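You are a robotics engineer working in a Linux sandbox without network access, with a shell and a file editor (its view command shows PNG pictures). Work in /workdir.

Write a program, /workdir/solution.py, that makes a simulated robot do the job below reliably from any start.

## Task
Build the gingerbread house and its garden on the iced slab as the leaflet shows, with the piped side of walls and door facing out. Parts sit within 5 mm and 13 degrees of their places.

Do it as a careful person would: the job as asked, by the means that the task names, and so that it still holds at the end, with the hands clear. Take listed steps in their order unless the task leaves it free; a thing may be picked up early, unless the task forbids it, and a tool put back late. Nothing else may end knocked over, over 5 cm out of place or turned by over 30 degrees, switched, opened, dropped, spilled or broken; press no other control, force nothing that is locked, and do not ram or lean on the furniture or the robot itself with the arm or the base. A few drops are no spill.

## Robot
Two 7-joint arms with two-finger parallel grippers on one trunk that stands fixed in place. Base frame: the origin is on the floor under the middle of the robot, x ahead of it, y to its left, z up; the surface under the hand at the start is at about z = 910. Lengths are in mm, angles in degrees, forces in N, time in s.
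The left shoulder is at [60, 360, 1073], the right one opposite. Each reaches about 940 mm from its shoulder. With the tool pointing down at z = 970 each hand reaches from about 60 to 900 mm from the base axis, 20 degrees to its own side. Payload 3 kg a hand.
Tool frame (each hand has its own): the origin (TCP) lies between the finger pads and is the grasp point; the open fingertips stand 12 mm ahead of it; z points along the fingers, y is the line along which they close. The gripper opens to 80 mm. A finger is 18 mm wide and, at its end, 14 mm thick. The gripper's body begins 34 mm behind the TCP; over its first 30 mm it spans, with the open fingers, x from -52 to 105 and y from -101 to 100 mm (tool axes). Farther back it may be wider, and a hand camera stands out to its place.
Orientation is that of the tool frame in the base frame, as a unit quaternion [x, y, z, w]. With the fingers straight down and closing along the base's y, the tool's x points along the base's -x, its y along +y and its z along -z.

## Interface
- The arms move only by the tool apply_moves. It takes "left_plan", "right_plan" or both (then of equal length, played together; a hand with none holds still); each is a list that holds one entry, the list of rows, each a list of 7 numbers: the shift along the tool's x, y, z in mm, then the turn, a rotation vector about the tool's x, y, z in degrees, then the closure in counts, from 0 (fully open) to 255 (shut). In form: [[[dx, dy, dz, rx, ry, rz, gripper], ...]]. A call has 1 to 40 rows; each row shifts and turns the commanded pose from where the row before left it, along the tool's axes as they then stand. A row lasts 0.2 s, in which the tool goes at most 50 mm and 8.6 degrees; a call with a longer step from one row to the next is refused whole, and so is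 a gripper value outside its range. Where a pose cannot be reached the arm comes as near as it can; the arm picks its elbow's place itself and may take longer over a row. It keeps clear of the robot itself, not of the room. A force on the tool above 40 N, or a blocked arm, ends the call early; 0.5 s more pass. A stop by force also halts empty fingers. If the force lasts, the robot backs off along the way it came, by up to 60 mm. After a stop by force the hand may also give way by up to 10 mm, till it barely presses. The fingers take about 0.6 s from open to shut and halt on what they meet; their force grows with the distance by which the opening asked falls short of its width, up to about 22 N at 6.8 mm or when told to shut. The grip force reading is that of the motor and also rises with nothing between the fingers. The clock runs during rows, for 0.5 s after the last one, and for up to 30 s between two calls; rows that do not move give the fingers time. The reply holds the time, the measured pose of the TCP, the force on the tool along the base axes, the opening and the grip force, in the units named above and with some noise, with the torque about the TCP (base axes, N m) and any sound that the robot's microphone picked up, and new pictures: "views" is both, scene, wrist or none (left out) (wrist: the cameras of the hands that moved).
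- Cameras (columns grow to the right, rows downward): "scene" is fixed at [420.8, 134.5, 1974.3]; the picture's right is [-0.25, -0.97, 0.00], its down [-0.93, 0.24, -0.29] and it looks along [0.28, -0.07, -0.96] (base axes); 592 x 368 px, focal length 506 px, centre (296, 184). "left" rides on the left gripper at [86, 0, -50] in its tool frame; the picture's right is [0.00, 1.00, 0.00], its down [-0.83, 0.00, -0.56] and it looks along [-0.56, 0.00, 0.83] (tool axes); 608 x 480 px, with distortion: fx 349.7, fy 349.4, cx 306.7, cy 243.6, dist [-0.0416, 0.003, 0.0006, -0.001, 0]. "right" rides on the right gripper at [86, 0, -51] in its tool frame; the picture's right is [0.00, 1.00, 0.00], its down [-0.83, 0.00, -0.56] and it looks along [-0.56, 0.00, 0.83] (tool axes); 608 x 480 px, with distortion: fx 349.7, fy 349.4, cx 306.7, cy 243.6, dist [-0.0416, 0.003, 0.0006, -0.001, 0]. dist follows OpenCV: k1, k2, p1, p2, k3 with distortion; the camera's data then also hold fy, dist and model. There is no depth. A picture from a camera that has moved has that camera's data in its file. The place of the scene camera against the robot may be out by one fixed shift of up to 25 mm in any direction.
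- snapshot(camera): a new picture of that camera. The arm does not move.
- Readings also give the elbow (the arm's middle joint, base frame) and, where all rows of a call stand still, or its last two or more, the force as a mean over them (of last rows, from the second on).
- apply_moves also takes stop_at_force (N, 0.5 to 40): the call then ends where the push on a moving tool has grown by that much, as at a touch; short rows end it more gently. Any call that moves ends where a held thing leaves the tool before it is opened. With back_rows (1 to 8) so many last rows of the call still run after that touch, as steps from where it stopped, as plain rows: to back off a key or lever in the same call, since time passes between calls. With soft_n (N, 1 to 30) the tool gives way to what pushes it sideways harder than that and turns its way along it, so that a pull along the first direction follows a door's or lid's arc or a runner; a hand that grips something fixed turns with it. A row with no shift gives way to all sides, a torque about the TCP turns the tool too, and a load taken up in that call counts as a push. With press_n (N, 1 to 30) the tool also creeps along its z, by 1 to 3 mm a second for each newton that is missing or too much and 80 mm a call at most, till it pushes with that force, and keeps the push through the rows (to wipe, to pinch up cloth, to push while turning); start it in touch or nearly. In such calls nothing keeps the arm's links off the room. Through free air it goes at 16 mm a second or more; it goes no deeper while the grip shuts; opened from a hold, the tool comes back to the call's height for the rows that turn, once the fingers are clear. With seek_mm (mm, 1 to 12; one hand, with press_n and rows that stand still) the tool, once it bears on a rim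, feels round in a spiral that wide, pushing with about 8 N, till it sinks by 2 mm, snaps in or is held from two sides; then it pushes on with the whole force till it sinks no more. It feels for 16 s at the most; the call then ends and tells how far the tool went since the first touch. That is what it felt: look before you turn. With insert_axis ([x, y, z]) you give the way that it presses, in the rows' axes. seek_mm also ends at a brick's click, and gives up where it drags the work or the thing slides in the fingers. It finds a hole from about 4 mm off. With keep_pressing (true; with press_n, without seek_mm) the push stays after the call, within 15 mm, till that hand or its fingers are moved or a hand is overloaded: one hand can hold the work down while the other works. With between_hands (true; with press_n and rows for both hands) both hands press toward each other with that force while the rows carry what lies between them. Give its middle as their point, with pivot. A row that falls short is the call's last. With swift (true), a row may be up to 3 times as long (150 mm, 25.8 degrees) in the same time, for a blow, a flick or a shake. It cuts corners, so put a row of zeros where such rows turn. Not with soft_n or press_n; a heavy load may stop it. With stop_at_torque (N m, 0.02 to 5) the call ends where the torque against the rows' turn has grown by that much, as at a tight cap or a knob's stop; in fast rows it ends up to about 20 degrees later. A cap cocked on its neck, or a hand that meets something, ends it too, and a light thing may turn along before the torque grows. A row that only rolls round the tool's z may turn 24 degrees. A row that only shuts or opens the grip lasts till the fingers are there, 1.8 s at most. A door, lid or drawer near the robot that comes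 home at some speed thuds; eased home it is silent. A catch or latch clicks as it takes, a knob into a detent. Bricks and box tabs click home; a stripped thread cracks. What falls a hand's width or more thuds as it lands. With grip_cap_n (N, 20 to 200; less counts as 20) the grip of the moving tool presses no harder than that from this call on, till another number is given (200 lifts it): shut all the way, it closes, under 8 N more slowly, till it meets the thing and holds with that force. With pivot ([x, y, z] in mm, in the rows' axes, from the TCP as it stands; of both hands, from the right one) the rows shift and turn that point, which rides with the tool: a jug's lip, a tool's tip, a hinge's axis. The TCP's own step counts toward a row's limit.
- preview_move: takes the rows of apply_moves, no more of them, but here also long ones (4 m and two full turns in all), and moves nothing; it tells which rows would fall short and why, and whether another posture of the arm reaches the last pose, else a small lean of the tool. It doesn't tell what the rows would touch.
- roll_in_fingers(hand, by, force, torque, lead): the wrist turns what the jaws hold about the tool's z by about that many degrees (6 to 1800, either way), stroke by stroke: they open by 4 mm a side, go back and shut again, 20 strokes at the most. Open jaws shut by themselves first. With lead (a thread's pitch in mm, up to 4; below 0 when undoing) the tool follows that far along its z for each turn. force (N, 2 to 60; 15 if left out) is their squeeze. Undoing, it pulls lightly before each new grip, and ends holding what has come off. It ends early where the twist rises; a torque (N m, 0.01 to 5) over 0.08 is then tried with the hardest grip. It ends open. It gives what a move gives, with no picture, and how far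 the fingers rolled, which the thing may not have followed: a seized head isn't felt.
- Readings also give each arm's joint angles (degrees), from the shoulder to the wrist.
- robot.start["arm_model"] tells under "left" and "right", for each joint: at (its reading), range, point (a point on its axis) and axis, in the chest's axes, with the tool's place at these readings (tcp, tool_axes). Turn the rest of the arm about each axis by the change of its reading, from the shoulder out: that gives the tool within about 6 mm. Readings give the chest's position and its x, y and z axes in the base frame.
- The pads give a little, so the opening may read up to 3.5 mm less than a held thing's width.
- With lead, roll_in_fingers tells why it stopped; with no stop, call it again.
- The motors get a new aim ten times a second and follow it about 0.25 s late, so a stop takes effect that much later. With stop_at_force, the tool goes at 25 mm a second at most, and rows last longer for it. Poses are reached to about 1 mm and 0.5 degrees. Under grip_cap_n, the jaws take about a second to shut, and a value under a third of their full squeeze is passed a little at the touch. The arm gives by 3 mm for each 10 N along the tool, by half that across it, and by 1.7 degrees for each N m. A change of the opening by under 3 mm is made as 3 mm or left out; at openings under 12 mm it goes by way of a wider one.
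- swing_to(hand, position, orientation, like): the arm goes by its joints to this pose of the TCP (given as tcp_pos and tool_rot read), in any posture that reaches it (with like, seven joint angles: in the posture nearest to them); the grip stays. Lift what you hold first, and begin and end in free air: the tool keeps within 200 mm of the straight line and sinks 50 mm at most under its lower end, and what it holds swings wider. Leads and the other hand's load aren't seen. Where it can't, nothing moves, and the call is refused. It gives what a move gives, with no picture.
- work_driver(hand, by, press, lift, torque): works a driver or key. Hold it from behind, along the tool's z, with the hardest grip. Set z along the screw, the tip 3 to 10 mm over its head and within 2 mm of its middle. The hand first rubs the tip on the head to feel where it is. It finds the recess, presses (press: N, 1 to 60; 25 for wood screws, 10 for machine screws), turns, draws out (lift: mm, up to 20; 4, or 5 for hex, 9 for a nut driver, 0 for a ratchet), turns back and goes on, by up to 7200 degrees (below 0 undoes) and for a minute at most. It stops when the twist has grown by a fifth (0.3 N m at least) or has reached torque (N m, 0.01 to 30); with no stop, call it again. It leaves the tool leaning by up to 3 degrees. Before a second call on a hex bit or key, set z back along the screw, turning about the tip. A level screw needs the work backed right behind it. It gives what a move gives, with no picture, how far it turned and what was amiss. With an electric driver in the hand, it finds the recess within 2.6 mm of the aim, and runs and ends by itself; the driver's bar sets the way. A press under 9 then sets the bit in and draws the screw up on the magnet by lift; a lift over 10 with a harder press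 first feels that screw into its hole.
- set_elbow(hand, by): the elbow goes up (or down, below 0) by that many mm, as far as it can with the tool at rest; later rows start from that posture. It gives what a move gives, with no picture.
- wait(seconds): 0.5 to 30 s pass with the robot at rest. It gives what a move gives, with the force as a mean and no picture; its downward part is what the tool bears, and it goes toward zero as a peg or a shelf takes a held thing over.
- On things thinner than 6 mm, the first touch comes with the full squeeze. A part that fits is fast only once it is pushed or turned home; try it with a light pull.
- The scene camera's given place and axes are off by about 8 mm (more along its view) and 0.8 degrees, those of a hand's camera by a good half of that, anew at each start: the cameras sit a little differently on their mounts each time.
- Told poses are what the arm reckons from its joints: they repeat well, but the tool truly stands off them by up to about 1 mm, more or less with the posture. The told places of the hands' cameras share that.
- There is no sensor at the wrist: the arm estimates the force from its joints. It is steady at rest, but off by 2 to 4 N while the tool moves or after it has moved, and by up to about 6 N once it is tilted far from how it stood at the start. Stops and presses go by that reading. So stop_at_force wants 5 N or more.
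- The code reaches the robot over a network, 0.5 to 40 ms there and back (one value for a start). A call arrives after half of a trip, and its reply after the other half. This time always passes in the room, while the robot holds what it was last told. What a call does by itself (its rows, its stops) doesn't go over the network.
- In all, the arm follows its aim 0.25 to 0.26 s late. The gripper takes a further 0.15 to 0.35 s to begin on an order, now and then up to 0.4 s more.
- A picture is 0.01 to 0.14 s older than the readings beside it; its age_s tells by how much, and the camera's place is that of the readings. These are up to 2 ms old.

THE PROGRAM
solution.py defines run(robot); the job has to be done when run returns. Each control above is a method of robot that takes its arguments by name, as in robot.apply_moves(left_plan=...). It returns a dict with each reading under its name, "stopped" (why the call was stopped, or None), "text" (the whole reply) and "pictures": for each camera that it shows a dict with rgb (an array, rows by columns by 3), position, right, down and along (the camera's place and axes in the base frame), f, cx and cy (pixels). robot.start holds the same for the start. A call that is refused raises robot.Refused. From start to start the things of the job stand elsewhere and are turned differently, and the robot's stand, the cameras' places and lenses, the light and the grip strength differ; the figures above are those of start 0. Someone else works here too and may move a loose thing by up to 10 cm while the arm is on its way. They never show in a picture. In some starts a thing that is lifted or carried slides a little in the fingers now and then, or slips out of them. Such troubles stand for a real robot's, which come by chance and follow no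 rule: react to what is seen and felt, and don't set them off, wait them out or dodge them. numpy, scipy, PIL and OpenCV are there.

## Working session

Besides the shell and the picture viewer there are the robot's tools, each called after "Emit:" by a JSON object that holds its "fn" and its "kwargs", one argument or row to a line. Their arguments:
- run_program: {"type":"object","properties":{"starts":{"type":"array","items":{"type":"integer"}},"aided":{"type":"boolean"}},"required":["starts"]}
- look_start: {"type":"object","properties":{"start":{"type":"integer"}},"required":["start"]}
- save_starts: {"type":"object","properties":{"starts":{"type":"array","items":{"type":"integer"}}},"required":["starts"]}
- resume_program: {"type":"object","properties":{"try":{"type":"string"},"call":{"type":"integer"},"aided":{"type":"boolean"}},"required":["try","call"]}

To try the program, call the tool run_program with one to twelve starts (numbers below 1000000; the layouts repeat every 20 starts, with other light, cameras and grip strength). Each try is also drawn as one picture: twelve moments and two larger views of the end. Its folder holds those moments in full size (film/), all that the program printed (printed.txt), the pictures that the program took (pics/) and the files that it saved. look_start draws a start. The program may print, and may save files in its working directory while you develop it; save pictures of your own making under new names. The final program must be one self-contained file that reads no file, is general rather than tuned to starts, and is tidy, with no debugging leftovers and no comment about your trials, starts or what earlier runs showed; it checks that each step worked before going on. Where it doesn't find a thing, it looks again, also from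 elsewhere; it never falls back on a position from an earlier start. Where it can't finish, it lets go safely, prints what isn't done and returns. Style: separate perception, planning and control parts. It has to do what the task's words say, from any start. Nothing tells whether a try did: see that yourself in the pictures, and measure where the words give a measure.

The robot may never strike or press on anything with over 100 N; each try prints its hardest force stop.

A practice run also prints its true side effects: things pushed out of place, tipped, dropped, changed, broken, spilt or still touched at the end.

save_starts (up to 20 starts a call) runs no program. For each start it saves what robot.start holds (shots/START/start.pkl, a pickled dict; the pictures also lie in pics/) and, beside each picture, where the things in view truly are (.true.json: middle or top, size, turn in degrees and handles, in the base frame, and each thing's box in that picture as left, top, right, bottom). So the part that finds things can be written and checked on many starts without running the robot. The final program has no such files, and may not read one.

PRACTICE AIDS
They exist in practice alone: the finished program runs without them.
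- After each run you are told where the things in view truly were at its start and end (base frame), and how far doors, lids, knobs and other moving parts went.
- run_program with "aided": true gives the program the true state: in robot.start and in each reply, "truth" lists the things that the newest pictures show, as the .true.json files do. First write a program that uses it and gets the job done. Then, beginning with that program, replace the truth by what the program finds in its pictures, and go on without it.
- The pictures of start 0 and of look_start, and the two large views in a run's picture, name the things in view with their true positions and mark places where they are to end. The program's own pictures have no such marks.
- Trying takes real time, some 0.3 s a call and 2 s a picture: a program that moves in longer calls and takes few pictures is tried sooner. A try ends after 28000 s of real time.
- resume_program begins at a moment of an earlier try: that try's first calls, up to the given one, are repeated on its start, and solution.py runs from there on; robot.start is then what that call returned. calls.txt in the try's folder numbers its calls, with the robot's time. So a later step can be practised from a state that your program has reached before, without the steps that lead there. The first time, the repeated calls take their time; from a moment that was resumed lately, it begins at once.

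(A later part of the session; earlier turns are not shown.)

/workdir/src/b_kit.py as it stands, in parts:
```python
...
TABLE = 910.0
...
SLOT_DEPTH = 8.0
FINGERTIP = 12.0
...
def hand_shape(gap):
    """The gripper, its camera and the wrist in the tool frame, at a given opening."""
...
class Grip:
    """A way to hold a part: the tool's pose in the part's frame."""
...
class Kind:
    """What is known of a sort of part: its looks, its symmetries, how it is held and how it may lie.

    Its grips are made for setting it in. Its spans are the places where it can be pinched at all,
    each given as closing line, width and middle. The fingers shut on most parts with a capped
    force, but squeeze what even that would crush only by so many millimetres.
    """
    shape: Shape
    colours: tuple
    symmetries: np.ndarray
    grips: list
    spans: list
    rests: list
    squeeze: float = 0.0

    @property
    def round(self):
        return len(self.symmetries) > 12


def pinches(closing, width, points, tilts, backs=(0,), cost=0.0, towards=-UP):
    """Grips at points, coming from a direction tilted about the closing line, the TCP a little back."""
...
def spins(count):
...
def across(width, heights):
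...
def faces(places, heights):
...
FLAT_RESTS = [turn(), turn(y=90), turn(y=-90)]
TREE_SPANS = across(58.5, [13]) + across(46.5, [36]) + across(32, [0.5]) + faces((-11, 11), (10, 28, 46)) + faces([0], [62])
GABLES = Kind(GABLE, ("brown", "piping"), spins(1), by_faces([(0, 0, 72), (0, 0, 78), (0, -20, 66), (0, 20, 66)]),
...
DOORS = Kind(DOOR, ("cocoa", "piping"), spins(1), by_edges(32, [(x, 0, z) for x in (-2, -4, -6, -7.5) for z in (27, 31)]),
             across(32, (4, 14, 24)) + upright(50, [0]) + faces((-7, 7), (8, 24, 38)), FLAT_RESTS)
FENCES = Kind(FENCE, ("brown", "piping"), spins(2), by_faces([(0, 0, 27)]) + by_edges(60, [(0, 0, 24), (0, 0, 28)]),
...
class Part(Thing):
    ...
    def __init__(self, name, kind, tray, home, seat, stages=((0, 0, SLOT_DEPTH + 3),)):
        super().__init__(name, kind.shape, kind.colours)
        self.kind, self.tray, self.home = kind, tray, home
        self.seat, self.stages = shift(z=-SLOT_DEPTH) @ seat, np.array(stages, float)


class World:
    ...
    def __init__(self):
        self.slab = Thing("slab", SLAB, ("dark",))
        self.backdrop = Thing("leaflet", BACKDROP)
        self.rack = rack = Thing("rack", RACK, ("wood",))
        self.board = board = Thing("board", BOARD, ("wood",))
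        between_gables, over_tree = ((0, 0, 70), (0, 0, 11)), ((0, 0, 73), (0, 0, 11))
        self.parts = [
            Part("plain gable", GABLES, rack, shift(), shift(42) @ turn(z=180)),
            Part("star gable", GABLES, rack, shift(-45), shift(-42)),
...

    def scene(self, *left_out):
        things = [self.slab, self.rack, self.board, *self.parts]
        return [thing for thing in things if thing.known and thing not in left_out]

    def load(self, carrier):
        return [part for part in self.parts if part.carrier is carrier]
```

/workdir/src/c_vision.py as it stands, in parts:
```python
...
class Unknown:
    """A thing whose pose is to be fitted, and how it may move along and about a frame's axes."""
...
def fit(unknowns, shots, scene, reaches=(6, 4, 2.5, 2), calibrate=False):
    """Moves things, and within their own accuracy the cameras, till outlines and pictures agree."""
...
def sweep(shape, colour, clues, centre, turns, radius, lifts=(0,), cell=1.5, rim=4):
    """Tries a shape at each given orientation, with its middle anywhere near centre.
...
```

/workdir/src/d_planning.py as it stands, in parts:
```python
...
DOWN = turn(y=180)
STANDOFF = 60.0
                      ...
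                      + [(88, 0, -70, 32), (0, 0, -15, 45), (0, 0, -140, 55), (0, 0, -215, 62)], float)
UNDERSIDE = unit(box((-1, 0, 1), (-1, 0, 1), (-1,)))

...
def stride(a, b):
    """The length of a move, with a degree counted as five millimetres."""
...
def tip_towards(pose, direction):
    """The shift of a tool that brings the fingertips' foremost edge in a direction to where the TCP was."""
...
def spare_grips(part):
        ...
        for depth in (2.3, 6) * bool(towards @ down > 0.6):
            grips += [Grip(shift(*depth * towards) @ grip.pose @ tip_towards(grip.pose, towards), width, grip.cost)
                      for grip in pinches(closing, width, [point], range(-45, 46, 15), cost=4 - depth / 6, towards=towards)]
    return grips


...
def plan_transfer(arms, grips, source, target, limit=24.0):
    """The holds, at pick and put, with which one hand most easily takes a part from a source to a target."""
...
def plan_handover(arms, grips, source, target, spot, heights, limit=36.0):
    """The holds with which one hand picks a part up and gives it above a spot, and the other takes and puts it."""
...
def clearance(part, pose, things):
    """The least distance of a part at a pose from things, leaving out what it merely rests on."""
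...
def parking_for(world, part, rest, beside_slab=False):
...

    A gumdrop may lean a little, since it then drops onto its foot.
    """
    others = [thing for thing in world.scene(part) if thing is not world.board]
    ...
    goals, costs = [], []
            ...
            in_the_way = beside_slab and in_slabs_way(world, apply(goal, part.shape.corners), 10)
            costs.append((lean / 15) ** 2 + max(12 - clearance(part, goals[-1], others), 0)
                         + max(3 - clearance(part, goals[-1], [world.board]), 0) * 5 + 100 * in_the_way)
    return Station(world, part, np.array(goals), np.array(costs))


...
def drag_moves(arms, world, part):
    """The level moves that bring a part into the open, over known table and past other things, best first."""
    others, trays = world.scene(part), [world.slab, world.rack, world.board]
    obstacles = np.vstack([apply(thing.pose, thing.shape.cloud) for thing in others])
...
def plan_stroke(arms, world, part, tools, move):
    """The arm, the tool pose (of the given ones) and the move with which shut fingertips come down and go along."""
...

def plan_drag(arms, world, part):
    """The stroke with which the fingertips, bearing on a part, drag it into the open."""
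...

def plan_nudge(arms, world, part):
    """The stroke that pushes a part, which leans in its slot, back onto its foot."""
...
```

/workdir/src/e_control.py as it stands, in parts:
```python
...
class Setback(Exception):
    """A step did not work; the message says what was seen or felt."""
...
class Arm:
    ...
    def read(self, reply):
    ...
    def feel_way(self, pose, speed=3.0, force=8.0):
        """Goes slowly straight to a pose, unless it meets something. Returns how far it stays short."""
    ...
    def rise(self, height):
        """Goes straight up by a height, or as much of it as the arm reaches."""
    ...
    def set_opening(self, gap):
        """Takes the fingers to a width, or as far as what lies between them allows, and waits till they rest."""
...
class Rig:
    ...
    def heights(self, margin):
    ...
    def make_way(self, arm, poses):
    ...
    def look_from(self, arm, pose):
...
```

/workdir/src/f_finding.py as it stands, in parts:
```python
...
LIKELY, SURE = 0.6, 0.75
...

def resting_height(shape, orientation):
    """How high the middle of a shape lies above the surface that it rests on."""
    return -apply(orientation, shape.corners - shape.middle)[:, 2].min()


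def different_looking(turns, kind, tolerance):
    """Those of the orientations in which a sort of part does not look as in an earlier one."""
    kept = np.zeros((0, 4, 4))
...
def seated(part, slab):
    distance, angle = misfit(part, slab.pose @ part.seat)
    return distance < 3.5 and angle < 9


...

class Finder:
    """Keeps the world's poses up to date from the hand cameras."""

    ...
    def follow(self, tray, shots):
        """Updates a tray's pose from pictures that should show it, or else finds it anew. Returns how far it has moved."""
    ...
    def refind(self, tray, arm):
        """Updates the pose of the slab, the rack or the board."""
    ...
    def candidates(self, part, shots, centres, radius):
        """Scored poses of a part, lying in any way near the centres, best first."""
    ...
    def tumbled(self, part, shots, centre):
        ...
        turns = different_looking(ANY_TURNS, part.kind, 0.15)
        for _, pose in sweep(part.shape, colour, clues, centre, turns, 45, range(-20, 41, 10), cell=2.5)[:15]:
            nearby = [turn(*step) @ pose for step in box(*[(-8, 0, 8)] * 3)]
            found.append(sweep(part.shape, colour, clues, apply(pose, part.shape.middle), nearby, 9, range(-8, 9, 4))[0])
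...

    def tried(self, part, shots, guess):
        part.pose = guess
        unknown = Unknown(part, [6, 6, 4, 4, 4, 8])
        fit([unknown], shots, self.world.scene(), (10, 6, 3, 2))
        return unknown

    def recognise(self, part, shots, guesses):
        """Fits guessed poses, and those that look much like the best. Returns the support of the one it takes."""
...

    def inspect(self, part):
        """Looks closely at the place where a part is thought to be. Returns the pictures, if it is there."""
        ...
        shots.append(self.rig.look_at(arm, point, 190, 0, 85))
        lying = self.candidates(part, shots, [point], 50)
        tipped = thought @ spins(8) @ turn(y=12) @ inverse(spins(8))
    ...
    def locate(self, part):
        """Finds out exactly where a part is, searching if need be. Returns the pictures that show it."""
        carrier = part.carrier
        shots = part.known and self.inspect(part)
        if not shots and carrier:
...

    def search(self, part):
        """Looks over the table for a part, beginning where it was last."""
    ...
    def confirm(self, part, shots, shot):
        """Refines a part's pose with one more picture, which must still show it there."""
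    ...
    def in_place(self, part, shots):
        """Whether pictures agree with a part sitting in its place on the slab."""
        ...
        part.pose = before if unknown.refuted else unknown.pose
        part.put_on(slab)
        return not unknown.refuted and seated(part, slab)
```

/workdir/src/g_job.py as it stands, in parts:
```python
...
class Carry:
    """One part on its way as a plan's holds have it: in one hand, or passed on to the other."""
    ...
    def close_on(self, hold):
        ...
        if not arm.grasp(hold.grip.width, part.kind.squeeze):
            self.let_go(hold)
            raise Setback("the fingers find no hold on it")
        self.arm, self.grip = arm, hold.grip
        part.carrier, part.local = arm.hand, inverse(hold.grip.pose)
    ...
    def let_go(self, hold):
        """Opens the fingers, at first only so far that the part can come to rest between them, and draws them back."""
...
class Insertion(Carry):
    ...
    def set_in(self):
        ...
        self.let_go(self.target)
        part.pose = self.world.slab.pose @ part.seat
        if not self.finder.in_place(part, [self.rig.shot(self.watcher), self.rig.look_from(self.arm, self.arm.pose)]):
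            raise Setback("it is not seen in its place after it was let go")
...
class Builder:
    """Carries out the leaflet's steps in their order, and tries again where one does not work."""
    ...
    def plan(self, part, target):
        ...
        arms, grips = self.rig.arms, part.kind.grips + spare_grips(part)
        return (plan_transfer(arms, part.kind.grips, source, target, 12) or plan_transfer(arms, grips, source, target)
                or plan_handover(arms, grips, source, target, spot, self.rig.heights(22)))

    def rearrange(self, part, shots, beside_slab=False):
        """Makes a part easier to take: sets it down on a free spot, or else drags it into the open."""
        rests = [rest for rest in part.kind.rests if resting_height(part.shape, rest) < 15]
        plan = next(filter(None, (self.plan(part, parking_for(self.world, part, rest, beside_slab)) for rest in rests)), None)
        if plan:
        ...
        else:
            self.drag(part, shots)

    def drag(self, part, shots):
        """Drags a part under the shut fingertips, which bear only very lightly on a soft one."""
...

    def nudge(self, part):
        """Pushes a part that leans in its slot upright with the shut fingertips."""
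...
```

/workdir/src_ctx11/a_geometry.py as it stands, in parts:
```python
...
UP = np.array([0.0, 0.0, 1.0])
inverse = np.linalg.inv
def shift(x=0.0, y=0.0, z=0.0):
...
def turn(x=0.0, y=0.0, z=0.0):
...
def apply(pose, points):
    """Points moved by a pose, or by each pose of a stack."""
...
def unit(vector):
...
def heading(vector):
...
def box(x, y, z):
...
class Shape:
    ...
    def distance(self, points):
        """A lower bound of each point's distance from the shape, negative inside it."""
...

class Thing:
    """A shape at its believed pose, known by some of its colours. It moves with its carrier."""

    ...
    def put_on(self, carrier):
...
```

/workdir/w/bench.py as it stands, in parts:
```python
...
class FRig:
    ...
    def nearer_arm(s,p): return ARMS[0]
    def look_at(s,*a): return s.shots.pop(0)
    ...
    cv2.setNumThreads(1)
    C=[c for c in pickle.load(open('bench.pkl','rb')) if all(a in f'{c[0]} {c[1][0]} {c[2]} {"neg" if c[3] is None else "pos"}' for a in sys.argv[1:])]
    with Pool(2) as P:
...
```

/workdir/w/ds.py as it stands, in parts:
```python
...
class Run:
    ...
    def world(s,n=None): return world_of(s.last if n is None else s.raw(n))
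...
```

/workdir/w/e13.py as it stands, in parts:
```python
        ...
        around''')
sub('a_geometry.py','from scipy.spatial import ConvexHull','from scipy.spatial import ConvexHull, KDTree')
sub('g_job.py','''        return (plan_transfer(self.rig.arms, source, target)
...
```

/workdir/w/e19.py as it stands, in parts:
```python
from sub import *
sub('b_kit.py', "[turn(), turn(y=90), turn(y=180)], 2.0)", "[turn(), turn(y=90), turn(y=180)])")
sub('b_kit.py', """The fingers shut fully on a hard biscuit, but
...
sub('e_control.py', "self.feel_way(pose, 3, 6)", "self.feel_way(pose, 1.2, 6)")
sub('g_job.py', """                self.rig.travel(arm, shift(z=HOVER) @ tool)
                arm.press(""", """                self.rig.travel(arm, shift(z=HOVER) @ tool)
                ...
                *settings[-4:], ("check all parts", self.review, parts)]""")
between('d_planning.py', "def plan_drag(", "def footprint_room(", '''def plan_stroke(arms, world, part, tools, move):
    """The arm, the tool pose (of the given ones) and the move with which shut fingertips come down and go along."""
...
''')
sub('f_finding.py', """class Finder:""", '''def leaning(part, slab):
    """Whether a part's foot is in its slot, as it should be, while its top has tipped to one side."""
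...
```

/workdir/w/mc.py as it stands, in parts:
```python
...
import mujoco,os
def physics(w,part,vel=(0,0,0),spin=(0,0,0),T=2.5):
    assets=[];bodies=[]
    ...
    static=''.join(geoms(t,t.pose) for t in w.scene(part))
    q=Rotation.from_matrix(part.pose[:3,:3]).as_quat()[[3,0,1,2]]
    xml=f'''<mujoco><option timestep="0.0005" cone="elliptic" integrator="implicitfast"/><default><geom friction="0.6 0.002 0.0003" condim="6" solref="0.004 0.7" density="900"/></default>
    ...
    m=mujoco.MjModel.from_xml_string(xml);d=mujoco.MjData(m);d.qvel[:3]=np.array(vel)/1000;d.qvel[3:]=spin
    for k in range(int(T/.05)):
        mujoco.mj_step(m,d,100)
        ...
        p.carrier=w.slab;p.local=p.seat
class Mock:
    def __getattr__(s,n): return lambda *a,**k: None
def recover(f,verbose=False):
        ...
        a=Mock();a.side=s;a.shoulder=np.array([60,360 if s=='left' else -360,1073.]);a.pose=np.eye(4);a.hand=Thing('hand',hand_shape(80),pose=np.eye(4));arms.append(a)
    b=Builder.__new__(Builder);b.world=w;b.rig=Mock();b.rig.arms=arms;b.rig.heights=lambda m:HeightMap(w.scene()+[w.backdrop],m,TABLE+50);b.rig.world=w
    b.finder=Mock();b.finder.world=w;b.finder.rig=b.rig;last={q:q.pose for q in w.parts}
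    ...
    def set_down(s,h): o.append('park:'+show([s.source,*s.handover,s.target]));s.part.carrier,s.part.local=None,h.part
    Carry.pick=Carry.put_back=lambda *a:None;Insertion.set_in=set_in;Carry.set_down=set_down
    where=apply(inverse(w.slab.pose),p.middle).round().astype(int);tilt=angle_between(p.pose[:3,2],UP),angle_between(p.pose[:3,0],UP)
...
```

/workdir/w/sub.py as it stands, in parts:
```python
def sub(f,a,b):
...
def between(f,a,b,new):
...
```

```bash
cd /workdir; cp -r src src_ctx12; cd w; cat > e21.py <<'EOF'
from sub import *
# kit
sub('b_kit.py', 'TREE_SPANS = across(58.5, [13]) + across(46.5, [36]) + across(32, [0.5]) + faces(', 'TREE_SPANS = across(32, [0.5, 3]) + faces(')
sub('b_kit.py', '''    force, but squeeze what even that would crush only by so many millimetres.
''', '''    force, but squeeze what even that would crush only by so many millimetres. A brittle part
    does not bear the grip of both hands at once.
''')
sub('b_kit.py', '''    squeeze: float = 0.0
''', '''    squeeze: float = 0.0
    brittle: bool = False
''')
sub('b_kit.py', 'faces((-7, 7), (8, 24, 38)), FLAT_RESTS)', 'faces((-7, 7), (8, 24, 38)), FLAT_RESTS, brittle=True)')
sub('b_kit.py', '''        self.seat, self.stages = shift(z=-SLOT_DEPTH) @ seat, np.array(stages, float)
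''', '''        self.seat, self.stages = shift(z=-SLOT_DEPTH) @ seat, np.array(stages, float)
        self.failed_widths = []
''')
sub('b_kit.py', '''        between_gables, over_tree =''', '''        self.trays = [self.slab, rack, board]
        between_gables, over_tree =''')
sub('b_kit.py', '''        things = [self.slab, self.rack, self.board, *self.parts]
        return [thing for thing in things if thing.known and thing not in left_out]
''', '''        return [thing for thing in self.trays + self.parts if thing.known and thing not in left_out]
''')
sub('b_kit.py', '''        return [part for part in self.parts if part.carrier is carrier]
''', '''        return [part for part in self.parts if part.carrier is carrier]

    def slots(self, tray):
        """The shapes and places of the parts for which a tray has slots."""
        if tray is self.slab:
            return [(part.shape, part.seat) for part in self.parts]
        return [(part.shape, part.home) for part in self.parts if part.tray is tray and part.home is not None]

''')
# geometry: resting_height belongs there
between('f_finding.py', 'def resting_height(', 'def different_looking', '')
sub('a_geometry.py', '''class Thing:
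''', '''def resting_height(shape, orientation):
    """How high the middle of a shape lies above the surface that it rests on."""
    return -apply(orientation, shape.corners - shape.middle)[:, 2].min()


class Thing:
''')
# planning
sub('d_planning.py', '''            grips += [Grip(shift(*depth * towards) @ grip.pose @ tip_towards(grip.pose, towards), width, grip.cost)
                      for grip in pinches(closing, width, [point], range(-45, 46, 15), cost=4 - depth / 6, towards=towards)]
''', '''            cost = 4 - depth / 6 + 3 * part.failed_widths.count(width)
            grips += [Grip(shift(*depth * towards) @ grip.pose @ tip_towards(grip.pose, towards), width, grip.cost)
                      for grip in pinches(closing, width, [point], range(-45, 46, 15), cost=cost, towards=towards)]
''')
sub('d_planning.py', '''    A gumdrop may lean a little, since it then drops onto its foot.
''', '''    A gumdrop may lean a little, since it then drops onto its foot. What lies with its top
    towards the robot is the easiest to stand up.
''')
sub('d_planning.py', '''            costs.append((lean / 15) ** 2 + max(12 - clearance(part, goals[-1], others), 0)
''', '''            costs.append((lean / 15) ** 2 + 2 * (1 + goal[0, 2]) + max(12 - clearance(part, goals[-1], others), 0)
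''')
sub('d_planning.py', 'others, trays = world.scene(part), [world.slab, world.rack, world.board]', 'others, trays = world.scene(part), world.trays')
between('d_planning.py', 'def plan_drag(', 'def plan_nudge(', '''def pushing_tools(part, way):
    """Tool poses with the shut fingertips just behind a part that is to go a given way, the lowest and most upright first."""
    frame = shift(*part.middle) @ turn(z=heading(way))
    cloud, tools = apply(inverse(frame) @ part.pose, part.shape.cloud), []
    low, high = cloud[:, 2].min(), cloud[:, 2].max()
    leans = ((0, 0), (0, 15), (15, 0), (-15, 0), (0, -10), (0, 30), (30, 0), (-30, 0))
    for height, lean, spin in itertools.product(np.arange(low + 2, high - 4, 6), leans, spins(4)):
        orientation = turn(*lean) @ DOWN @ spin
        tip, back = apply(orientation, SHUT_TIP), -orientation[:3, 2]
        beside = cloud[cloud[:, 2] > height - 1]
        beside = beside - np.outer(beside[:, 2] - height, back / back[2])
        rear = beside[np.abs(beside[:, 1]) < 17, 0].min(initial=0)
        tools.append(frame @ shift(rear - PUSH_PLAY - tip[:, 0].max(), -tip[:, 1].mean(), height - tip[:, 2].min()) @ orientation)
    return np.array(tools)


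def dragging_tools(part):
    """Tool poses with the shut fingertips on top of a part."""
    cloud = apply(part.pose, part.shape.cloud)
    spots = (part.middle + box(*[np.array([0, -0.4, 0.4]) * part.shape.radius] * 2, (0,)))[:, :2]
    under = [cloud[np.linalg.norm(cloud[:, :2] - spot, axis=1) < 5] for spot in spots]
    tops = [np.r_[points[:, :2].mean(0), points[:, 2].max()] for points in under if len(points) > 3]
    return np.array([shift(*top) @ spin @ lean @ tip_towards(lean, -UP) for top in tops
                     for lean in (turn(y=180), turn(y=200), turn(y=160), turn(y=220)) for spin in spins(12)])


def plan_shove(arms, world, part):
    """The stroke that brings a part into the open, and how deep the fingertips bear on it.

    They push it from behind if there is room for them, and else drag it from above.
    """
    moves, on_top = drag_moves(arms, world, part)[:60], dragging_tools(part)
    pushes = ((pushing_tools(part, unit(move)), move + PUSH_PLAY * unit(move), 0) for move in moves)
    drags = ((on_top, move, 1.2 if part.kind.squeeze else 3) for move in moves[:30])
    for tools, move, depth in itertools.chain(pushes, drags):
        stroke = plan_stroke(arms, world, part, tools, move)
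        if stroke:
            return *stroke, depth
    return None


''')
sub('d_planning.py', '''UNDERSIDE = unit(''', '''SHUT_TIP = box((-9, 9), (-14, 14), (FINGERTIP,))
PUSH_PLAY = 4.0
UNDERSIDE = unit(''')
# finding
sub('f_finding.py', '''    return distance < 3.5 and angle < 9
''', '''    return distance < 3.5 and angle < max(9, 250 / part.shape.radius)
''')
sub('f_finding.py', '''class Finder:
''', '''def sunk(world, part, pose):
    """How deep a part at a pose would lie in the table, or in a tray apart from its slots."""
    points = apply(pose, part.shape.cloud[::3])
    depths = [TABLE - points[:, 2].min()]
    for tray in filter(lambda tray: tray.known, world.trays):
        inside = apply(inverse(tray.pose), points)
        inside = inside[tray.shape.distance(inside) < 0]
        for shape, place in world.slots(tray):
            inside = inside[shape.distance(apply(inverse(place), inside)) > 2.5]
        depths.append(-tray.shape.distance(inside).min(initial=0))
    return max(depths)


class Finder:
''')
sub('f_finding.py', '''        for _, pose in sweep(part.shape, colour, clues, centre, turns, 45, range(-20, 41, 10), cell=2.5)[:15]:
''', '''        coarse = sweep(part.shape, colour, clues, centre, turns, 45, range(-20, 41, 10), cell=2.5)
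        for pose in itertools.islice((pose for _, pose in coarse if sunk(self.world, part, pose) < 9), 15):
''')
sub('f_finding.py', '''    def tried(self, part, shots, guess):
''', '''    def tried(self, part, shots, guess):
        """Fits a part from a guessed pose. It counts for less where it would lie in something solid."""
''')
sub('f_finding.py', '''(10, 6, 3, 2))
        return unknown
''', '''(10, 6, 3, 2))
        unknown.expected *= 1 + max(sunk(self.world, part, part.pose) - 2.5, 0) / 4
        return unknown
''')
between('f_finding.py', '    def inspect(self, part):', '        lying = self.candidates(', '''    def close_ups(self, part, sides):
        point, arm = part.middle, self.rig.nearer_arm(part.middle)
        return [self.rig.look_at(arm, point, 190, *side) for side in sides]

    def glance(self, part):
        """Returns two close pictures of a part, if they show it about where it is thought to be."""
        thought, point, shots = part.pose, part.middle, self.close_ups(part, ((-40, 55), (40, 55)))
        support = self.recognise(part, shots, [thought])
        if (support > SURE and np.linalg.norm(part.middle - point) < 6) or (support > LIKELY and stride(thought, part.pose) < 12):
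            return shots
        part.pose = thought
        return None

    def inspect(self, part):
        """Returns three close pictures of a part, if they show it lying in any way near where it is thought to be."""
        thought, point, shots = part.pose, part.middle, self.close_ups(part, ((-40, 55), (40, 55), (0, 85)))
''')
between('f_finding.py', '''        carrier = part.carrier
        shots = part.known''', '    def search(', '''        shots = part.carrier and self.glance(part)
        if part.carrier and not shots:
            self.refind(part.carrier, self.rig.nearer_arm(part.carrier.middle))
        return shots or (part.known and self.inspect(part)) or self.search(part)

''')
sub('f_finding.py', '''        part.put_on(slab)
        return not unknown.refuted and seated(part, slab)''', '''        part.put_on(slab)
        return not unknown.refuted and seated(part, slab)
''')
# job
sub('g_job.py', '''            self.let_go(hold)
            raise Setback("the fingers find no hold on it")
''', '''            part.failed_widths.append(hold.grip.width)
            self.let_go(hold)
            raise Setback("the fingers find no hold on it")
''')
sub('g_job.py', '''        return (plan_transfer(arms, part.kind.grips, source, target, 12) or plan_transfer(arms, grips, source, target)
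                or plan_handover(arms, grips, source, target, spot, self.rig.heights(22)))
''', '''        plan = plan_transfer(arms, part.kind.grips, source, target, 12) or plan_transfer(arms, grips, source, target)
        return plan if plan or part.kind.brittle else plan_handover(arms, grips, source, target, spot, self.rig.heights(22))
''')
sub('g_job.py', '''sets it down on a free spot, or else drags it into the open."""
        rests = [rest for rest in part.kind.rests if resting_height(part.shape, rest) < 15]
''', '''sets it down on a free spot, or else shoves it into the open."""
        rests = [rest for rest in part.kind.rests if resting_height(part.shape, rest) < 26]
''')
sub('g_job.py', '            self.drag(part, shots)\n', '            self.shove(part, shots)\n')
between('g_job.py', '    def drag(self', '    def nudge(', '''    def shove(self, part, shots):
        """Slides a part along with the shut fingertips, and then looks whether a tray has gone along."""
        plan = plan_shove(self.rig.arms, self.world, part)
        if not plan:
            raise Setback("no hand can take it as it lies")
        arm, tool, move, depth = plan
        touched = [tray for tray in self.world.trays if clearance(part, part.pose, [tray]) < 10]
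        self.rig.make_way(arm, shift(*move) @ tool)
        self.finder.confirm(part, shots, self.rig.look_from(arm, shift(z=STANDOFF) @ tool))
        arm.set_opening(0)
        arm.follow([shift(z=20) @ tool], 10)
        if arm.feel_way(shift(z=-depth) @ tool) < depth + 2.5:
            part.put_on(None)
            part.pose = shift(*move) @ part.pose
            arm.feel_way(shift(*move) @ arm.pose, 5, 12)
            arm.feel_way(shift(*-PUSH_PLAY * unit(move) * (not depth)) @ arm.pose)
        arm.rise(STANDOFF)
        for tray in touched:
            self.finder.refind(tray, arm)

''')
EOF
python e21.py && cd .. && w/build.sh; grep -n "in_place\|seated" src/*.py
```

```text
2389 solution.py
src/f_finding.py:62:def seated(part, slab):
src/f_finding.py:322:    def in_place(self, part, shots):
src/f_finding.py:330:        return not unknown.refuted and seated(part, slab)
src/g_job.py:199:        if not self.finder.in_place(part, [self.rig.shot(self.watcher), self.rig.look_from(self.arm, self.arm.pose)]):
src/g_job.py:379:            if seated(part, slab):
src/g_job.py:403:        for part in [part for part in parts if not (part.known and self.finder.in_place(part, shots))]:
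```

```bash
cd /workdir/w; cat > e22.py <<'EOF'
from sub import *
between('f_finding.py', '    def in_place(self', None, '''    def in_place(self, part, shots):
        """Whether pictures agree that a part, which is thought to sit in its place on the slab, does so."""
        slab = self.world.slab
        part.carrier, part.local = None, slab.pose @ part.seat
        unknown = Unknown(part, [2, 2, 2, 4, 4, 4])
        fit([unknown, Unknown(slab, [1, 1, 0, 0, 0, 0.3], slab.pose)], shots, self.world.scene(), (6, 4, 2.5, 2))
        part.put_on(slab)
        if unknown.refuted:
            part.local = part.seat
        return not unknown.refuted and seated(part, slab)
''')
sub('g_job.py', '''        part.pose = self.world.slab.pose @ part.seat
        if not self.finder.in_place(''', '''        if not self.finder.in_place(''')
sub('g_job.py', '''        for part in [part for part in parts if not (part.known and self.finder.in_place(part, shots))]:
''', '''        for part in [part for part in parts if not (part.known and seated(part, slab) and self.finder.in_place(part, shots))]:
''')
EOF
python e22.py; cat t14.py | head -60; cat bench0.txt | cut -c1-7 | sort | uniq -c
```

```text
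"offline planning over layouts"
from lib import *
from cam import start,truth
class A: pass
def world_true(i):
    w=World();T={t['name']:t for t in truth(i)}
    def P(n,sh): t=T[n];return shift(*t['centre'])@turn(z=t['yaw']+90)@shift(*-sh.middle)
    w.slab.pose=P('iced cake slab',SLAB);w.backdrop.pose=w.slab.pose
    w.rack.pose=P('plain gable wall',GABLE);w.board.pose=P('gingerbread chimney',CHIMNEY)
    for p in w.parts:
        if p.home is not None: p.carrier,p.local=p.tray,p.home
    t=T['wafer roll'];w.parts[8].pose=shift(*t['centre'])@turn(z=t['yaw']+90)@turn(y=90)@shift(z=-56)
    for k,p in enumerate(w.parts[11:14]): p.carrier=w.board;p.local=shift(-70,30+55*k)
    arms=[]
    for s in('left','right'):
        a=A();a.side=s;st=start(i);a.shoulder=np.add(st["chest position"],st["arm_model"][s]["point"][0]);arms.append(a)
    return w,arms
def show(pl): return 'NONE' if pl is None else pl[0].arm.side[0]+('H' if len(pl)>2 else '')+f'{pl[0].grip.cost+pl[0].cost+pl[-1].cost:.1f}'
def plan(w,arms,p,target):
    src=source_of(w,p)
    g=p.kind.grips+spare_grips(p)
    return plan_transfer(arms,p.kind.grips,src,target,12) or plan_transfer(arms,g,src,target) or plan_handover(arms,g,src,target,apply(w.slab.pose,(-200,0,100)),HeightMap(w.scene()+[w.backdrop],22,TABLE+50))
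def drawn(w,arms,o):
    for tray,pt,reach in((w.slab,(42,0,0),765),(w.rack,(0,0,0),780)):
        oth=[x for x in w.scene(tray) if x.carrier is not tray]
        m=plan_draw(tray,arms[0].shoulder,pt,reach,oth);o.append(f'{m[:2]} r{footprint_room(tray,oth,m):.0f}');tray.pose=shift(*m)@tray.pose
if __name__=='__main__':
  for i in map(int,sys.argv[1:]):
    w,arms=world_true(i);t=time.time();o=[]
    wf=w.parts[8]
    c=apply(inverse(w.slab.pose)@wf.pose,wf.shape.corners)[:,:2]
    if ((c>[-330,-170])&(c<[120,170])).all(1).any():
        tr=plan(w,arms,wf,parking_for(w,wf,wf.kind.rests[0],False));o.append('park '+show(tr))
        if tr: wf.pose=tr[-1].part
    drawn(w,arms,o)
    for p in w.parts:
        tr=plan(w,arms,p,seat_of(w,p));o.append(show(tr));p.carrier=w.slab;p.local=p.seat
    print(i,*o,f'{time.time()-t:.0f}s',flush=True)
     10 FALSE? 
     74 ok     
```

```bash
cd /workdir/w; ls -lt *.txt *.out 2>/dev/null | head; python - <<'EOF'
s=open('mc.py').read()
s=s.replace("def physics(w,part,vel=(0,0,0),spin=(0,0,0),T=2.5):","def physics(w,part,vel=(0,0,0),spin=(0,0,0),T=2.5,push=None):")
s=s.replace("    q=Rotation.from_matrix(part.pose[:3,:3])","""    if push:
        tool,move=push;fg=''
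        for c,k in hand_shape(0).pieces[:4]:
            n=f'm{len(assets)}';assets.append(f'<mesh name="{n}" vertex="{" ".join(f"{x/1000:.6f}" for x in apply(tool,k).ravel())}"/>');fg+=f'<geom type="mesh" mesh="{n}"/>'
        static+=f'<body mocap="true">{fg}</body>'
    q=Rotation.from_matrix(part.pose[:3,:3])""")
s=s.replace("    for k in range(int(T/.05)):","""    if push:
        n=int(np.linalg.norm(move)/.04)
        for k in range(n): d.mocap_pos[0]=move*k/n/1000;mujoco.mj_step(m,d)
        for k in range(500): d.mocap_pos[0]=(move-unit(move)*min(k/25,4)+UP*max(k-100,0)*.3)/1000;mujoco.mj_step(m,d,2)
    for k in range(int(T/.05)):""")
s=s.replace("    Carry.pick=Carry.put_back=","""    def shove(s,q,shots):
        pl=plan_shove(arms,w,q)
        if not pl: raise Setback('as it lies')
        arm,tool,move,depth=pl;o.append(f'{"DRAG" if depth else "push"}{move[:2].round().astype(int)}');q.put_on(None)
        q.pose=shift(*move)@q.pose if depth else physics(w,q,push=(tool,move))
    def nudge(s,q): o.append('nudge');q.carrier,q.local=w.slab,q.seat
    Builder.shove,Builder.nudge=shove,nudge
    Carry.pick=Carry.put_back=""")
open('mc.py','w').write(s)
EOF
```

```text
-rw-r--r-- 1 agent agent  7985 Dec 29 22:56 bench0.txt
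-rw-r--r-- 1 agent agent  1278 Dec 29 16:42 o2.txt
-rw-r--r-- 1 agent agent  1285 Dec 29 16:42 o1.txt
-rw-r--r-- 1 agent agent 21946 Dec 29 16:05 mc1.txt
-rw-r--r-- 1 agent agent 22405 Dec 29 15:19 mc0.txt
-rw-r--r-- 1 agent agent     0 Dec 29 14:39 gen.txt
-rw-r--r-- 1 agent agent  5056 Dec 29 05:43 o.txt
```

```bash
cd /workdir/w; head -3 mc1.txt; wc -l mc1.txt; for i in $(seq 56); do pgrep -f bench.py >/dev/null || break; sleep 10; done; cat bench0.txt | cut -c1-7 | sort | uniq -c
```

```text
ok 00_00_1 plain gable [45  9 47] z1 x89 in:l0.2 1s
ok 00_01_1 star gable [ 16 282  48] z10 x100 in:l0.0 0s
ok 00_02_1 left side wall [-15 249  29] z21 x69 in:l3.3 0s
360 mc1.txt
     21 FALSE? 
      4 MISS   
      8 WRONG  
    156 ok     
```

```bash
cd /workdir/w; grep -v "^ok" bench0.txt | cut -c1-170; python - <<'EOF'
s=open('bench.py').read()
s=s.replace("all(a in f'{c[0]} {c[1][0]} {c[2]} {\"neg\" if c[3] is None else \"pos\"}' for a in sys.argv[1:])","(f'{c[0]} {c[1][0]} ' in ONLY if ONLY else all(a in f'{c[0]} {c[1][0]} {c[2]} {\"neg\" if c[3] is None else \"pos\"}' for a in sys.argv[1:]))")
s=s.replace("    C=[c","    ONLY=''.join(l for l in open(sys.argv[2]) if not l.startswith('ok')) if 'bad' in sys.argv else ''\n    C=[c")
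open('bench.py','w').write(s)
EOF
python bench.py bad bench0.txt > bench1.txt 2>&1; echo; cut -c1-170 bench1.txt
```

```text
FALSE? 027_start129 181 green gumdrop err nan sup [0.97] None up [ 0.01 -0.01  1.  ] 1s
FALSE? 028_start140 205 green gumdrop err nan sup [0.74 0.72] None up [0.08 0.02 1.  ] 5s
FALSE? 028_start140 214 green gumdrop err nan sup [0.78] None up [0.02 0.07 1.  ] 1s
FALSE? 035_start130 161 right side wall err nan sup [0.1  0.   0.71] None up [-0.09  0.99  0.07] 14s
FALSE? 035_start130 303 green tree err nan sup [0.12 0.77] None up [-1.  0.  0.] 25s
FALSE? 035_start130 401 yellow gumdrop err nan sup [0.81] None up [0.06 0.03 1.  ] 2s
FALSE? 035_start132 153 door err nan sup [0.   0.65] None up [ 0.88 -0.08 -0.47] 11s
FALSE? 035_start132 156 door err nan sup [0.77] None up [ 0.78 -0.07 -0.62] 2s
FALSE? 035_start132 224 door err nan sup [0.  0.9] None up [-0.67  0.12 -0.73] 10s
FALSE? 035_start132 246 door err nan sup [0.6  0.63] None up [1.   0.01 0.02] 10s
FALSE? 035_start132 309 door err nan sup [0.   0.   0.79] None up [1.   0.02 0.01] 13s
FALSE? 035_start132 342 door err nan sup [0.64 0.64] None up [-0.01 -0.05  1.  ] 14s
FALSE? 035_start132 391 white tree err nan sup [0.78] None up [0.18 0.21 0.96] 11s
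FALSE? 035_start132 402 white tree err nan sup [0.75] None up [ 0.32 -0.36  0.87] 10s
FALSE? 035_start132 413 white tree err nan sup [0.7  0.69] None up [ 0.34 -0.23  0.91] 19s
FALSE? 035_start132 424 red gumdrop err nan sup [0.97] None up [0.01 0.   1.  ] 2s
FALSE? 035_start132 429 red gumdrop err nan sup [0.98] None up [0.01 0.01 1.  ] 2s
FALSE? 035_start132 445 red gumdrop err nan sup [0.97] None up [0.01 0.02 1.  ] 1s
FALSE? 035_start132 477 green gumdrop err nan sup [0.99] None up [0.02 0.02 1.  ] 1s
WRONG  035_start137 210 right roof panel err 75.8 sup [0.86] [ 792. -179.  944.] up [-0.01 -0.    1.  ] 10s
WRONG  035_start137 255 door err 4.2 sup [0.66 0.69] [728.  61. 931.] up [1.   0.06 0.05] 11s
MISS   035_start137 270 door err 53.7 sup [0. 0.] [728.  61. 931.] up [-1.  0.  0.] 11s
MISS   035_start138 53 plain gable err 61.2 sup [0.29 0.43] [785. 235. 981.] up [-0.39 -0.8  -0.44] 40s
FALSE? 035_start138 356 green tree err nan sup [0.18 0.76] None up [-0.99 -0.01  0.16] 26s
WRONG  035_start145 156 door err 12.4 sup [0.69 0.67] [649. 164. 944.] up [-0.07 -0.03 -1.  ] 11s
WRONG  035_start145 165 door err 12.0 sup [0.73 0.71] [649. 164. 944.] up [-0.09 -0.03 -1.  ] 11s
WRONG  035_start145 214 door err 15.7 sup [0.48 0.75] [631. 165. 931.] up [ 0.82 -0.03 -0.57] 11s
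WRONG  035_start145 218 door err 3.5 sup [0.82] [624. 170. 931.] up [0.99 0.06 0.09] 3s
WRONG  035_start145 231 door err 3.9 sup [0.57 0.81] [596. 178. 931.] up [1.   0.03 0.08] 3s
WRONG  035_start145 235 door err 3.7 sup [0.67 0.61] [593. 179. 931.] up [0.99 0.01 0.15] 12s
MISS   035_start145 239 door err 4.7 sup [0.44 0.45] [602. 190. 924.] up [0.97 0.   0.26] 12s
MISS   035_start145 245 door err 3.1 sup [0.63 0.58] [602. 190. 924.] up [ 0.97 -0.07 -0.25] 12s
FALSE? 035_start145 269 door err nan sup [0.8] None up [ 0.03 -0.03 -1.  ] 3s

FALSE? 027_start129 181 green gumdrop err nan sup [0.97] None up [ 0.01 -0.01  1.  ] 1s
FALSE? 028_start140 205 green gumdrop err nan sup [0.74 0.72] None up [0.08 0.02 1.  ] 4s
FALSE? 028_start140 214 green gumdrop err nan sup [0.78] None up [0.02 0.07 1.  ] 1s
ok     035_start130 161 right side wall err nan sup [0. 0.] None up [1. 0. 0.] 18s
FALSE? 035_start130 303 green tree err nan sup [0.12 0.77] None up [ 1. -0.  0.] 20s
FALSE? 035_start130 401 yellow gumdrop err nan sup [0.81] None up [0.06 0.03 1.  ] 2s
ok     035_start132 153 door err nan sup [0. 0.] None up [1. 0. 0.] 13s
ok     035_start132 156 door err nan sup [0.25 0.25] None up [-0.9   0.02  0.43] 12s
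ok     035_start132 224 door err nan sup [0. 0.] None up [-1.  0.  0.] 11s
FALSE? 035_start132 246 door err nan sup [0.1  0.64] None up [ 1.   -0.02  0.02] 11s
FALSE? 035_start132 309 door err nan sup [0.26 0.79] None up [1.   0.02 0.01] 11s
ok     035_start132 342 door err nan sup [0. 0.] None up [-1.  0.  0.] 12s
ok     035_start132 391 white tree err nan sup [0.02 0.  ] None up [-0.87  0.11  0.48] 24s
ok     035_start132 402 white tree err nan sup [0.05 0.05] None up [-0.01 -0.03  1.  ] 23s
ok     035_start132 413 white tree err nan sup [0.04 0.04] None up [ 0.   -0.03  1.  ] 24s
FALSE? 035_start132 424 red gumdrop err nan sup [0.97] None up [0.01 0.   1.  ] 2s
FALSE? 035_start132 429 red gumdrop err nan sup [0.98] None up [0.01 0.01 1.  ] 2s
FALSE? 035_start132 445 red gumdrop err nan sup [0.97] None up [0.01 0.02 1.  ] 2s
FALSE? 035_start132 477 green gumdrop err nan sup [0.99] None up [0.02 0.02 1.  ] 1s
WRONG  035_start137 210 right roof panel err 75.8 sup [0.86] [ 792. -179.  944.] up [-0.01 -0.    1.  ] 10s
WRONG  035_start137 255 door err 3.1 sup [0.62 0.6 ] [728.  61. 931.] up [ 1.   -0.    0.02] 14s
MISS   035_start137 270 door err 53.7 sup [0. 0.] [728.  61. 931.] up [-1.  0.  0.] 12s
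MISS   035_start138 53 plain gable err 65.6 sup [0.12 0.14] [785. 235. 981.] up [0.99 0.1  0.1 ] 35s
FALSE? 035_start138 356 green tree err nan sup [0.1  0.69] None up [-0.99 -0.01  0.16] 23s
ok     035_start145 156 door err 2.4 sup [0.27 0.61] [649. 164. 944.] up [ 0.06 -1.   -0.03] 14s
WRONG  035_start145 165 door err 6.9 sup [0.28 0.6 ] [649. 164. 944.] up [0.13 0.99 0.02] 11s
MISS   035_start145 214 door err 14.7 sup [0.42 0.  ] [631. 165. 931.] up [ 0.76 -0.3  -0.57] 12s
MISS   035_start145 218 door err 3.6 sup [0.5  0.44] [624. 170. 931.] up [0.99 0.1  0.1 ] 11s
WRONG  035_start145 231 door err 3.7 sup [0.63 0.61] [596. 178. 931.] up [ 1.   -0.03  0.02] 12s
MISS   035_start145 235 door err 5.7 sup [0.67 0.44] [593. 179. 931.] up [0.94 0.09 0.34] 12s
MISS   035_start145 239 door err 4.9 sup [0.42 0.42] [602. 190. 924.] up [ 0.95 -0.    0.32] 12s
MISS   035_start145 245 door err 18.1 sup [0.34 0.52] [602. 190. 924.] up [0.36 0.05 0.93] 12s
ok     035_start145 269 door err nan sup [0.] None up [-1.  0.  0.] 3s
```

```bash
cd /workdir/w; cat v.py | head -30; python v.py 035_start132 "white tree" 391 392 393 2>&1 | tail -5
```

```text
"v.py RUN part n1 n2 ... [-h half] : crops round a part in saved shots"
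from ds import *
a=sys.argv[1:];h=70
if '-h' in a: i=a.index('-h');h=int(a[i+1]);del a[i:i+2]
r=Run(a[0]);ims=[]
for n in a[2:]:
    n,_,m=n.partition(':');w=r.world(int(m or n));p=[t for t in [*w.parts,w.slab,w.rack,w.board] if t.name==a[1]][0]
    ims.append(cv2.resize(crop(r.shot(int(n)),p.middle,h,3,[p]),(400,400),interpolation=cv2.INTER_AREA))
tile(ims,min(len(ims),4),'/workdir/pics/v.png')
```

View /workdir/pics/v.png

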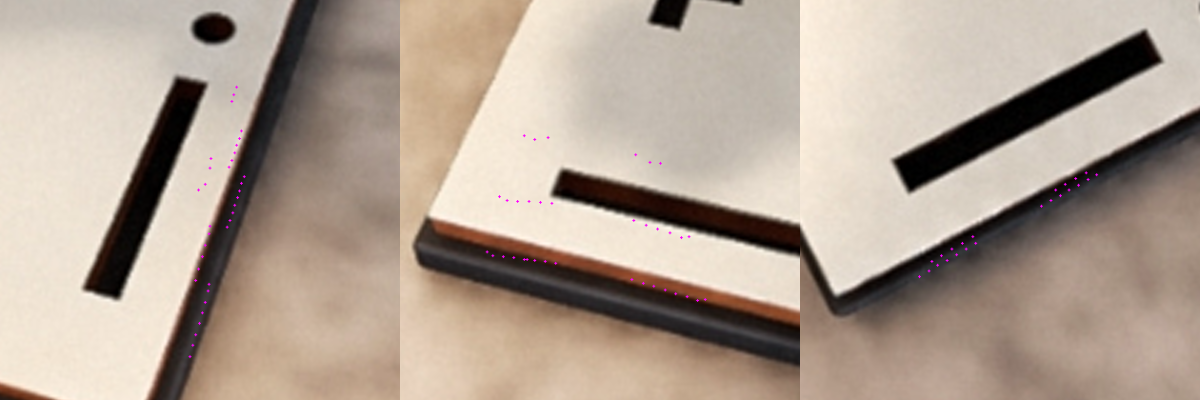

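```bash
cd /workdir/w; cat mc0.txt mc1.txt | grep -E "STUCK|LOOP|\(.*\)|door|tree" | grep -vE "^ok [0-9_]+ (door|green tree|white tree) \[[^]]*\] z[0-9]+ x[0-9]+ in:[lr][0-2]\.[0-9] " | awk '{print $2}' | sort -u > sub.txt; wc -l sub.txt; export OMP_NUM_THREADS=1 OPENBLAS_NUM_THREADS=1; (python mc.py plan $(awk 'NR%2==0' sub.txt) > m0.txt 2>&1 &); timeout 560 python mc.py plan $(awk 'NR%2==1' sub.txt) > m1.txt 2>&1; cat m0.txt m1.txt | cut -d' ' -f1 | sort | uniq -c
```

```text
218 sub.txt
     14 
      2 AttributeError:
      2 Traceback
```

```bash
cd /workdir/w; tail -8 m0.txt; sed -i 's/^class Mock:/from ds import FA\nclass Mock:/' mc.py; grep -n "def recover" -A4 mc.py | head
```

```text
  File "/workdir/w/mc.py", line 98, in <module>
    for f in sys.argv[2:]: recover(f if '/' in f else f'drops/{f}.pkl')
                           ~~~~~~~^^^^^^^^^^^^^^^^^^^^^^^^^^^^^^^^^^^^^
  File "/workdir/w/mc.py", line 89, in recover
    try: b.install(p);res='ok';break
         ~~~~~~~~~^^^
  File "S", line 2362, in install
AttributeError: 'Builder' object has no attribute 'slab'
64:def recover(f,verbose=False):
65-    d=pickle.load(open(f,'rb'));w=undump(d['world']);p=w.parts[d['k']];o=[];t=time.time()
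66-    arms=[]
67-    for s in('left','right'):
68-        a=Mock();a.side=s;a.shoulder=np.array([60,360 if s=='left' else -360,1073.]);a.pose=np.eye(4);a.hand=Thing('hand',hand_shape(80),pose=np.eye(4));arms.append(a)
```

```bash
cd /workdir/w; sed -i '/^from ds import FA$/d' mc.py; sed -i 's/b=Builder.__new__(Builder);b.world=w;/b=Builder.__new__(Builder);b.slab=b.rack=Mock();b.world=w;/' mc.py; export OMP_NUM_THREADS=1 OPENBLAS_NUM_THREADS=1; (python mc.py plan $(awk 'NR%2==0' sub.txt) > m0.txt 2>&1 &); (python mc.py plan $(awk 'NR%2==1' sub.txt) > m1.txt 2>&1 &) ; for i in $(seq 57); do sleep 10; pgrep -f mc.py >/dev/null || break; done; cat m0.txt m1.txt | cut -d' ' -f1 | sort | uniq -c
```

```text
      7 LOOP
     13 STUCK
    107 ok
```

```bash
cd /workdir/w; for i in $(seq 57); do sleep 10; pgrep -f mc.py >/dev/null || break; done; cat m0.txt m1.txt | cut -d' ' -f1 | sort | uniq -c; cat m0.txt m1.txt | grep -v "^ok" | sed -E 's/\([a-z]*\[[^]]*\]\)//g; s/  */ /g' | cut -c1-170; echo; cat m0.txt m1.txt | grep "^ok" | grep -c DRAG;  cat m0.txt m1.txt | grep "^ok" | grep -c push; cat mc0.txt mc1.txt | cut -d' ' -f1 | sort | uniq -c
```

```text
     13 LOOP
     21 STUCK
    184 ok
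STUCK 01_16_1 left stick [-140 41 5] z90 x165 14s
STUCK 03_09_0 green tree [ 65 165 -15] z90 x180 2s
STUCK 03_10_0 white tree [-97 140 0] z97 x40 4s
STUCK 04_10_1 white tree [-43 71 3] z90 x180 18s
STUCK 07_03_0 right side wall [ 0 -15 4] z90 x180 11s
LOOP 09_10_0 white tree [ 25 143 -1] z70 x160 push[-84 6] push[ 16 -18] push[ 16 -18] push[ 16 -18] push[ 16 -18] push[ 16 -18] 12s
STUCK 10_02_1 left side wall [ 0 12 4] z90 x180 13s
LOOP 10_10_1 white tree [ 58 138 1] z69 x159 push[-44 -4] push[-23 -5] push[-23 -5] push[-14 -3] push[-14 -3] push[-14 -3] 10s
LOOP 11_10_1 white tree [-28 133 2] z67 x24 push[14 -4] push[12 -7] push[14 0] push[-12 -7] push[14 -4] push[-14 -4] 13s
LOOP 12_10_1 white tree [-45 136 1] z72 x23 push[23 -8] push[13 -5] push[14 -1] push[13 -5] push[14 0] push[-14 -3] 13s
STUCK 13_02_0 left side wall [ 0 15 4] z90 x180 8s
LOOP 13_10_0 white tree [-56 167 11] z51 x140 push[73 9] push[12 7] push[10 10] push[10 10] push[10 10] push[ 7 12] 12s
STUCK 14_02_0 left side wall [ 0 14 4] z90 x180 13s
STUCK 15_10_1 white tree [-94 136 2] z106 x60 3s
LOOP 17_00_1 plain gable [ 60 181 2] z70 x20 push[-33 9] push[-33 9] push[-33 9] push[-33 9] push[-33 9] push[-33 9] 17s
STUCK 19_17_1 right stick [-132 -46 5] z90 x105 9s
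STUCK 00_16_0 left stick [-138 50 5] z90 x105 11s
LOOP 03_09_1 green tree [ 41 154 -3] z71 x161 push[-34 3] push[-43 -8] push[-43 -9] push[-33 -6] push[-24 -4] push[-34 1] 13s
LOOP 03_10_1 white tree [-22 130 4] z66 x27 push[24 -2] push[13 -5] push[11 -8] push[23 -8] push[-24 2] push[-13 -6] 13s
STUCK 03_16_1 left stick [-108 -52 5] z90 x45 5s
STUCK 04_10_0 white tree [-21 135 2] z68 x23 push[23 -6] push[-64 -1] 6s
STUCK 05_08_0 wafer roll [ 14 -62 6] z90 x75 46s
LOOP 05_10_0 white tree [-33 126 7] z66 x149 push[34 0] push[34 0] push[34 0] push[34 0] push[34 0] push[34 0] 12s
STUCK 07_10_0 white tree [-42 135 2] z65 x25 push[23 -7] push[-29 18] 7s
STUCK 09_13_1 yellow gumdrop [166 -67 -8] z92 x79 10s
LOOP 10_05_1 door [-58 46 15] z90 x128 park:r13.6 park:r5.5 park:r5.5 park:r5.5 park:r5.5 park:r5.5 26s
STUCK 10_10_0 white tree [-15 169 1] z103 x51 push[-44 -4] 6s
LOOP 11_00_0 plain gable [ 57 131 3] z68 x158 push[-23 -6] push[-23 -6] push[-23 -6] push[-23 -6] push[-23 -6] push[-23 -6] 31s
STUCK 12_08_1 wafer roll [ 20 -67 6] z90 x75 35s
STUCK 13_01_0 star gable [ 58 307 5] z90 x180 push[-13 4] 5s
LOOP 15_10_0 white tree [21 91 21] z108 x90 push[-59 120] push[21 61] push[-44 3] push[-54 4] push[-64 4] push[-64 4] 22s
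STUCK 18_00_0 plain gable [116 295 -2] z105 x164 3s
LOOP 18_10_1 white tree [-108 133 3] z71 x26 push[-204 4] push[-204 4] push[-204 4] push[-194 3] push[-194 3] push[-194 3] 11s
STUCK 19_16_0 left stick [ -62 -137 -13] z90 x75 7s

19
45
     10 LOOP
     29 STUCK
    681 ok
```

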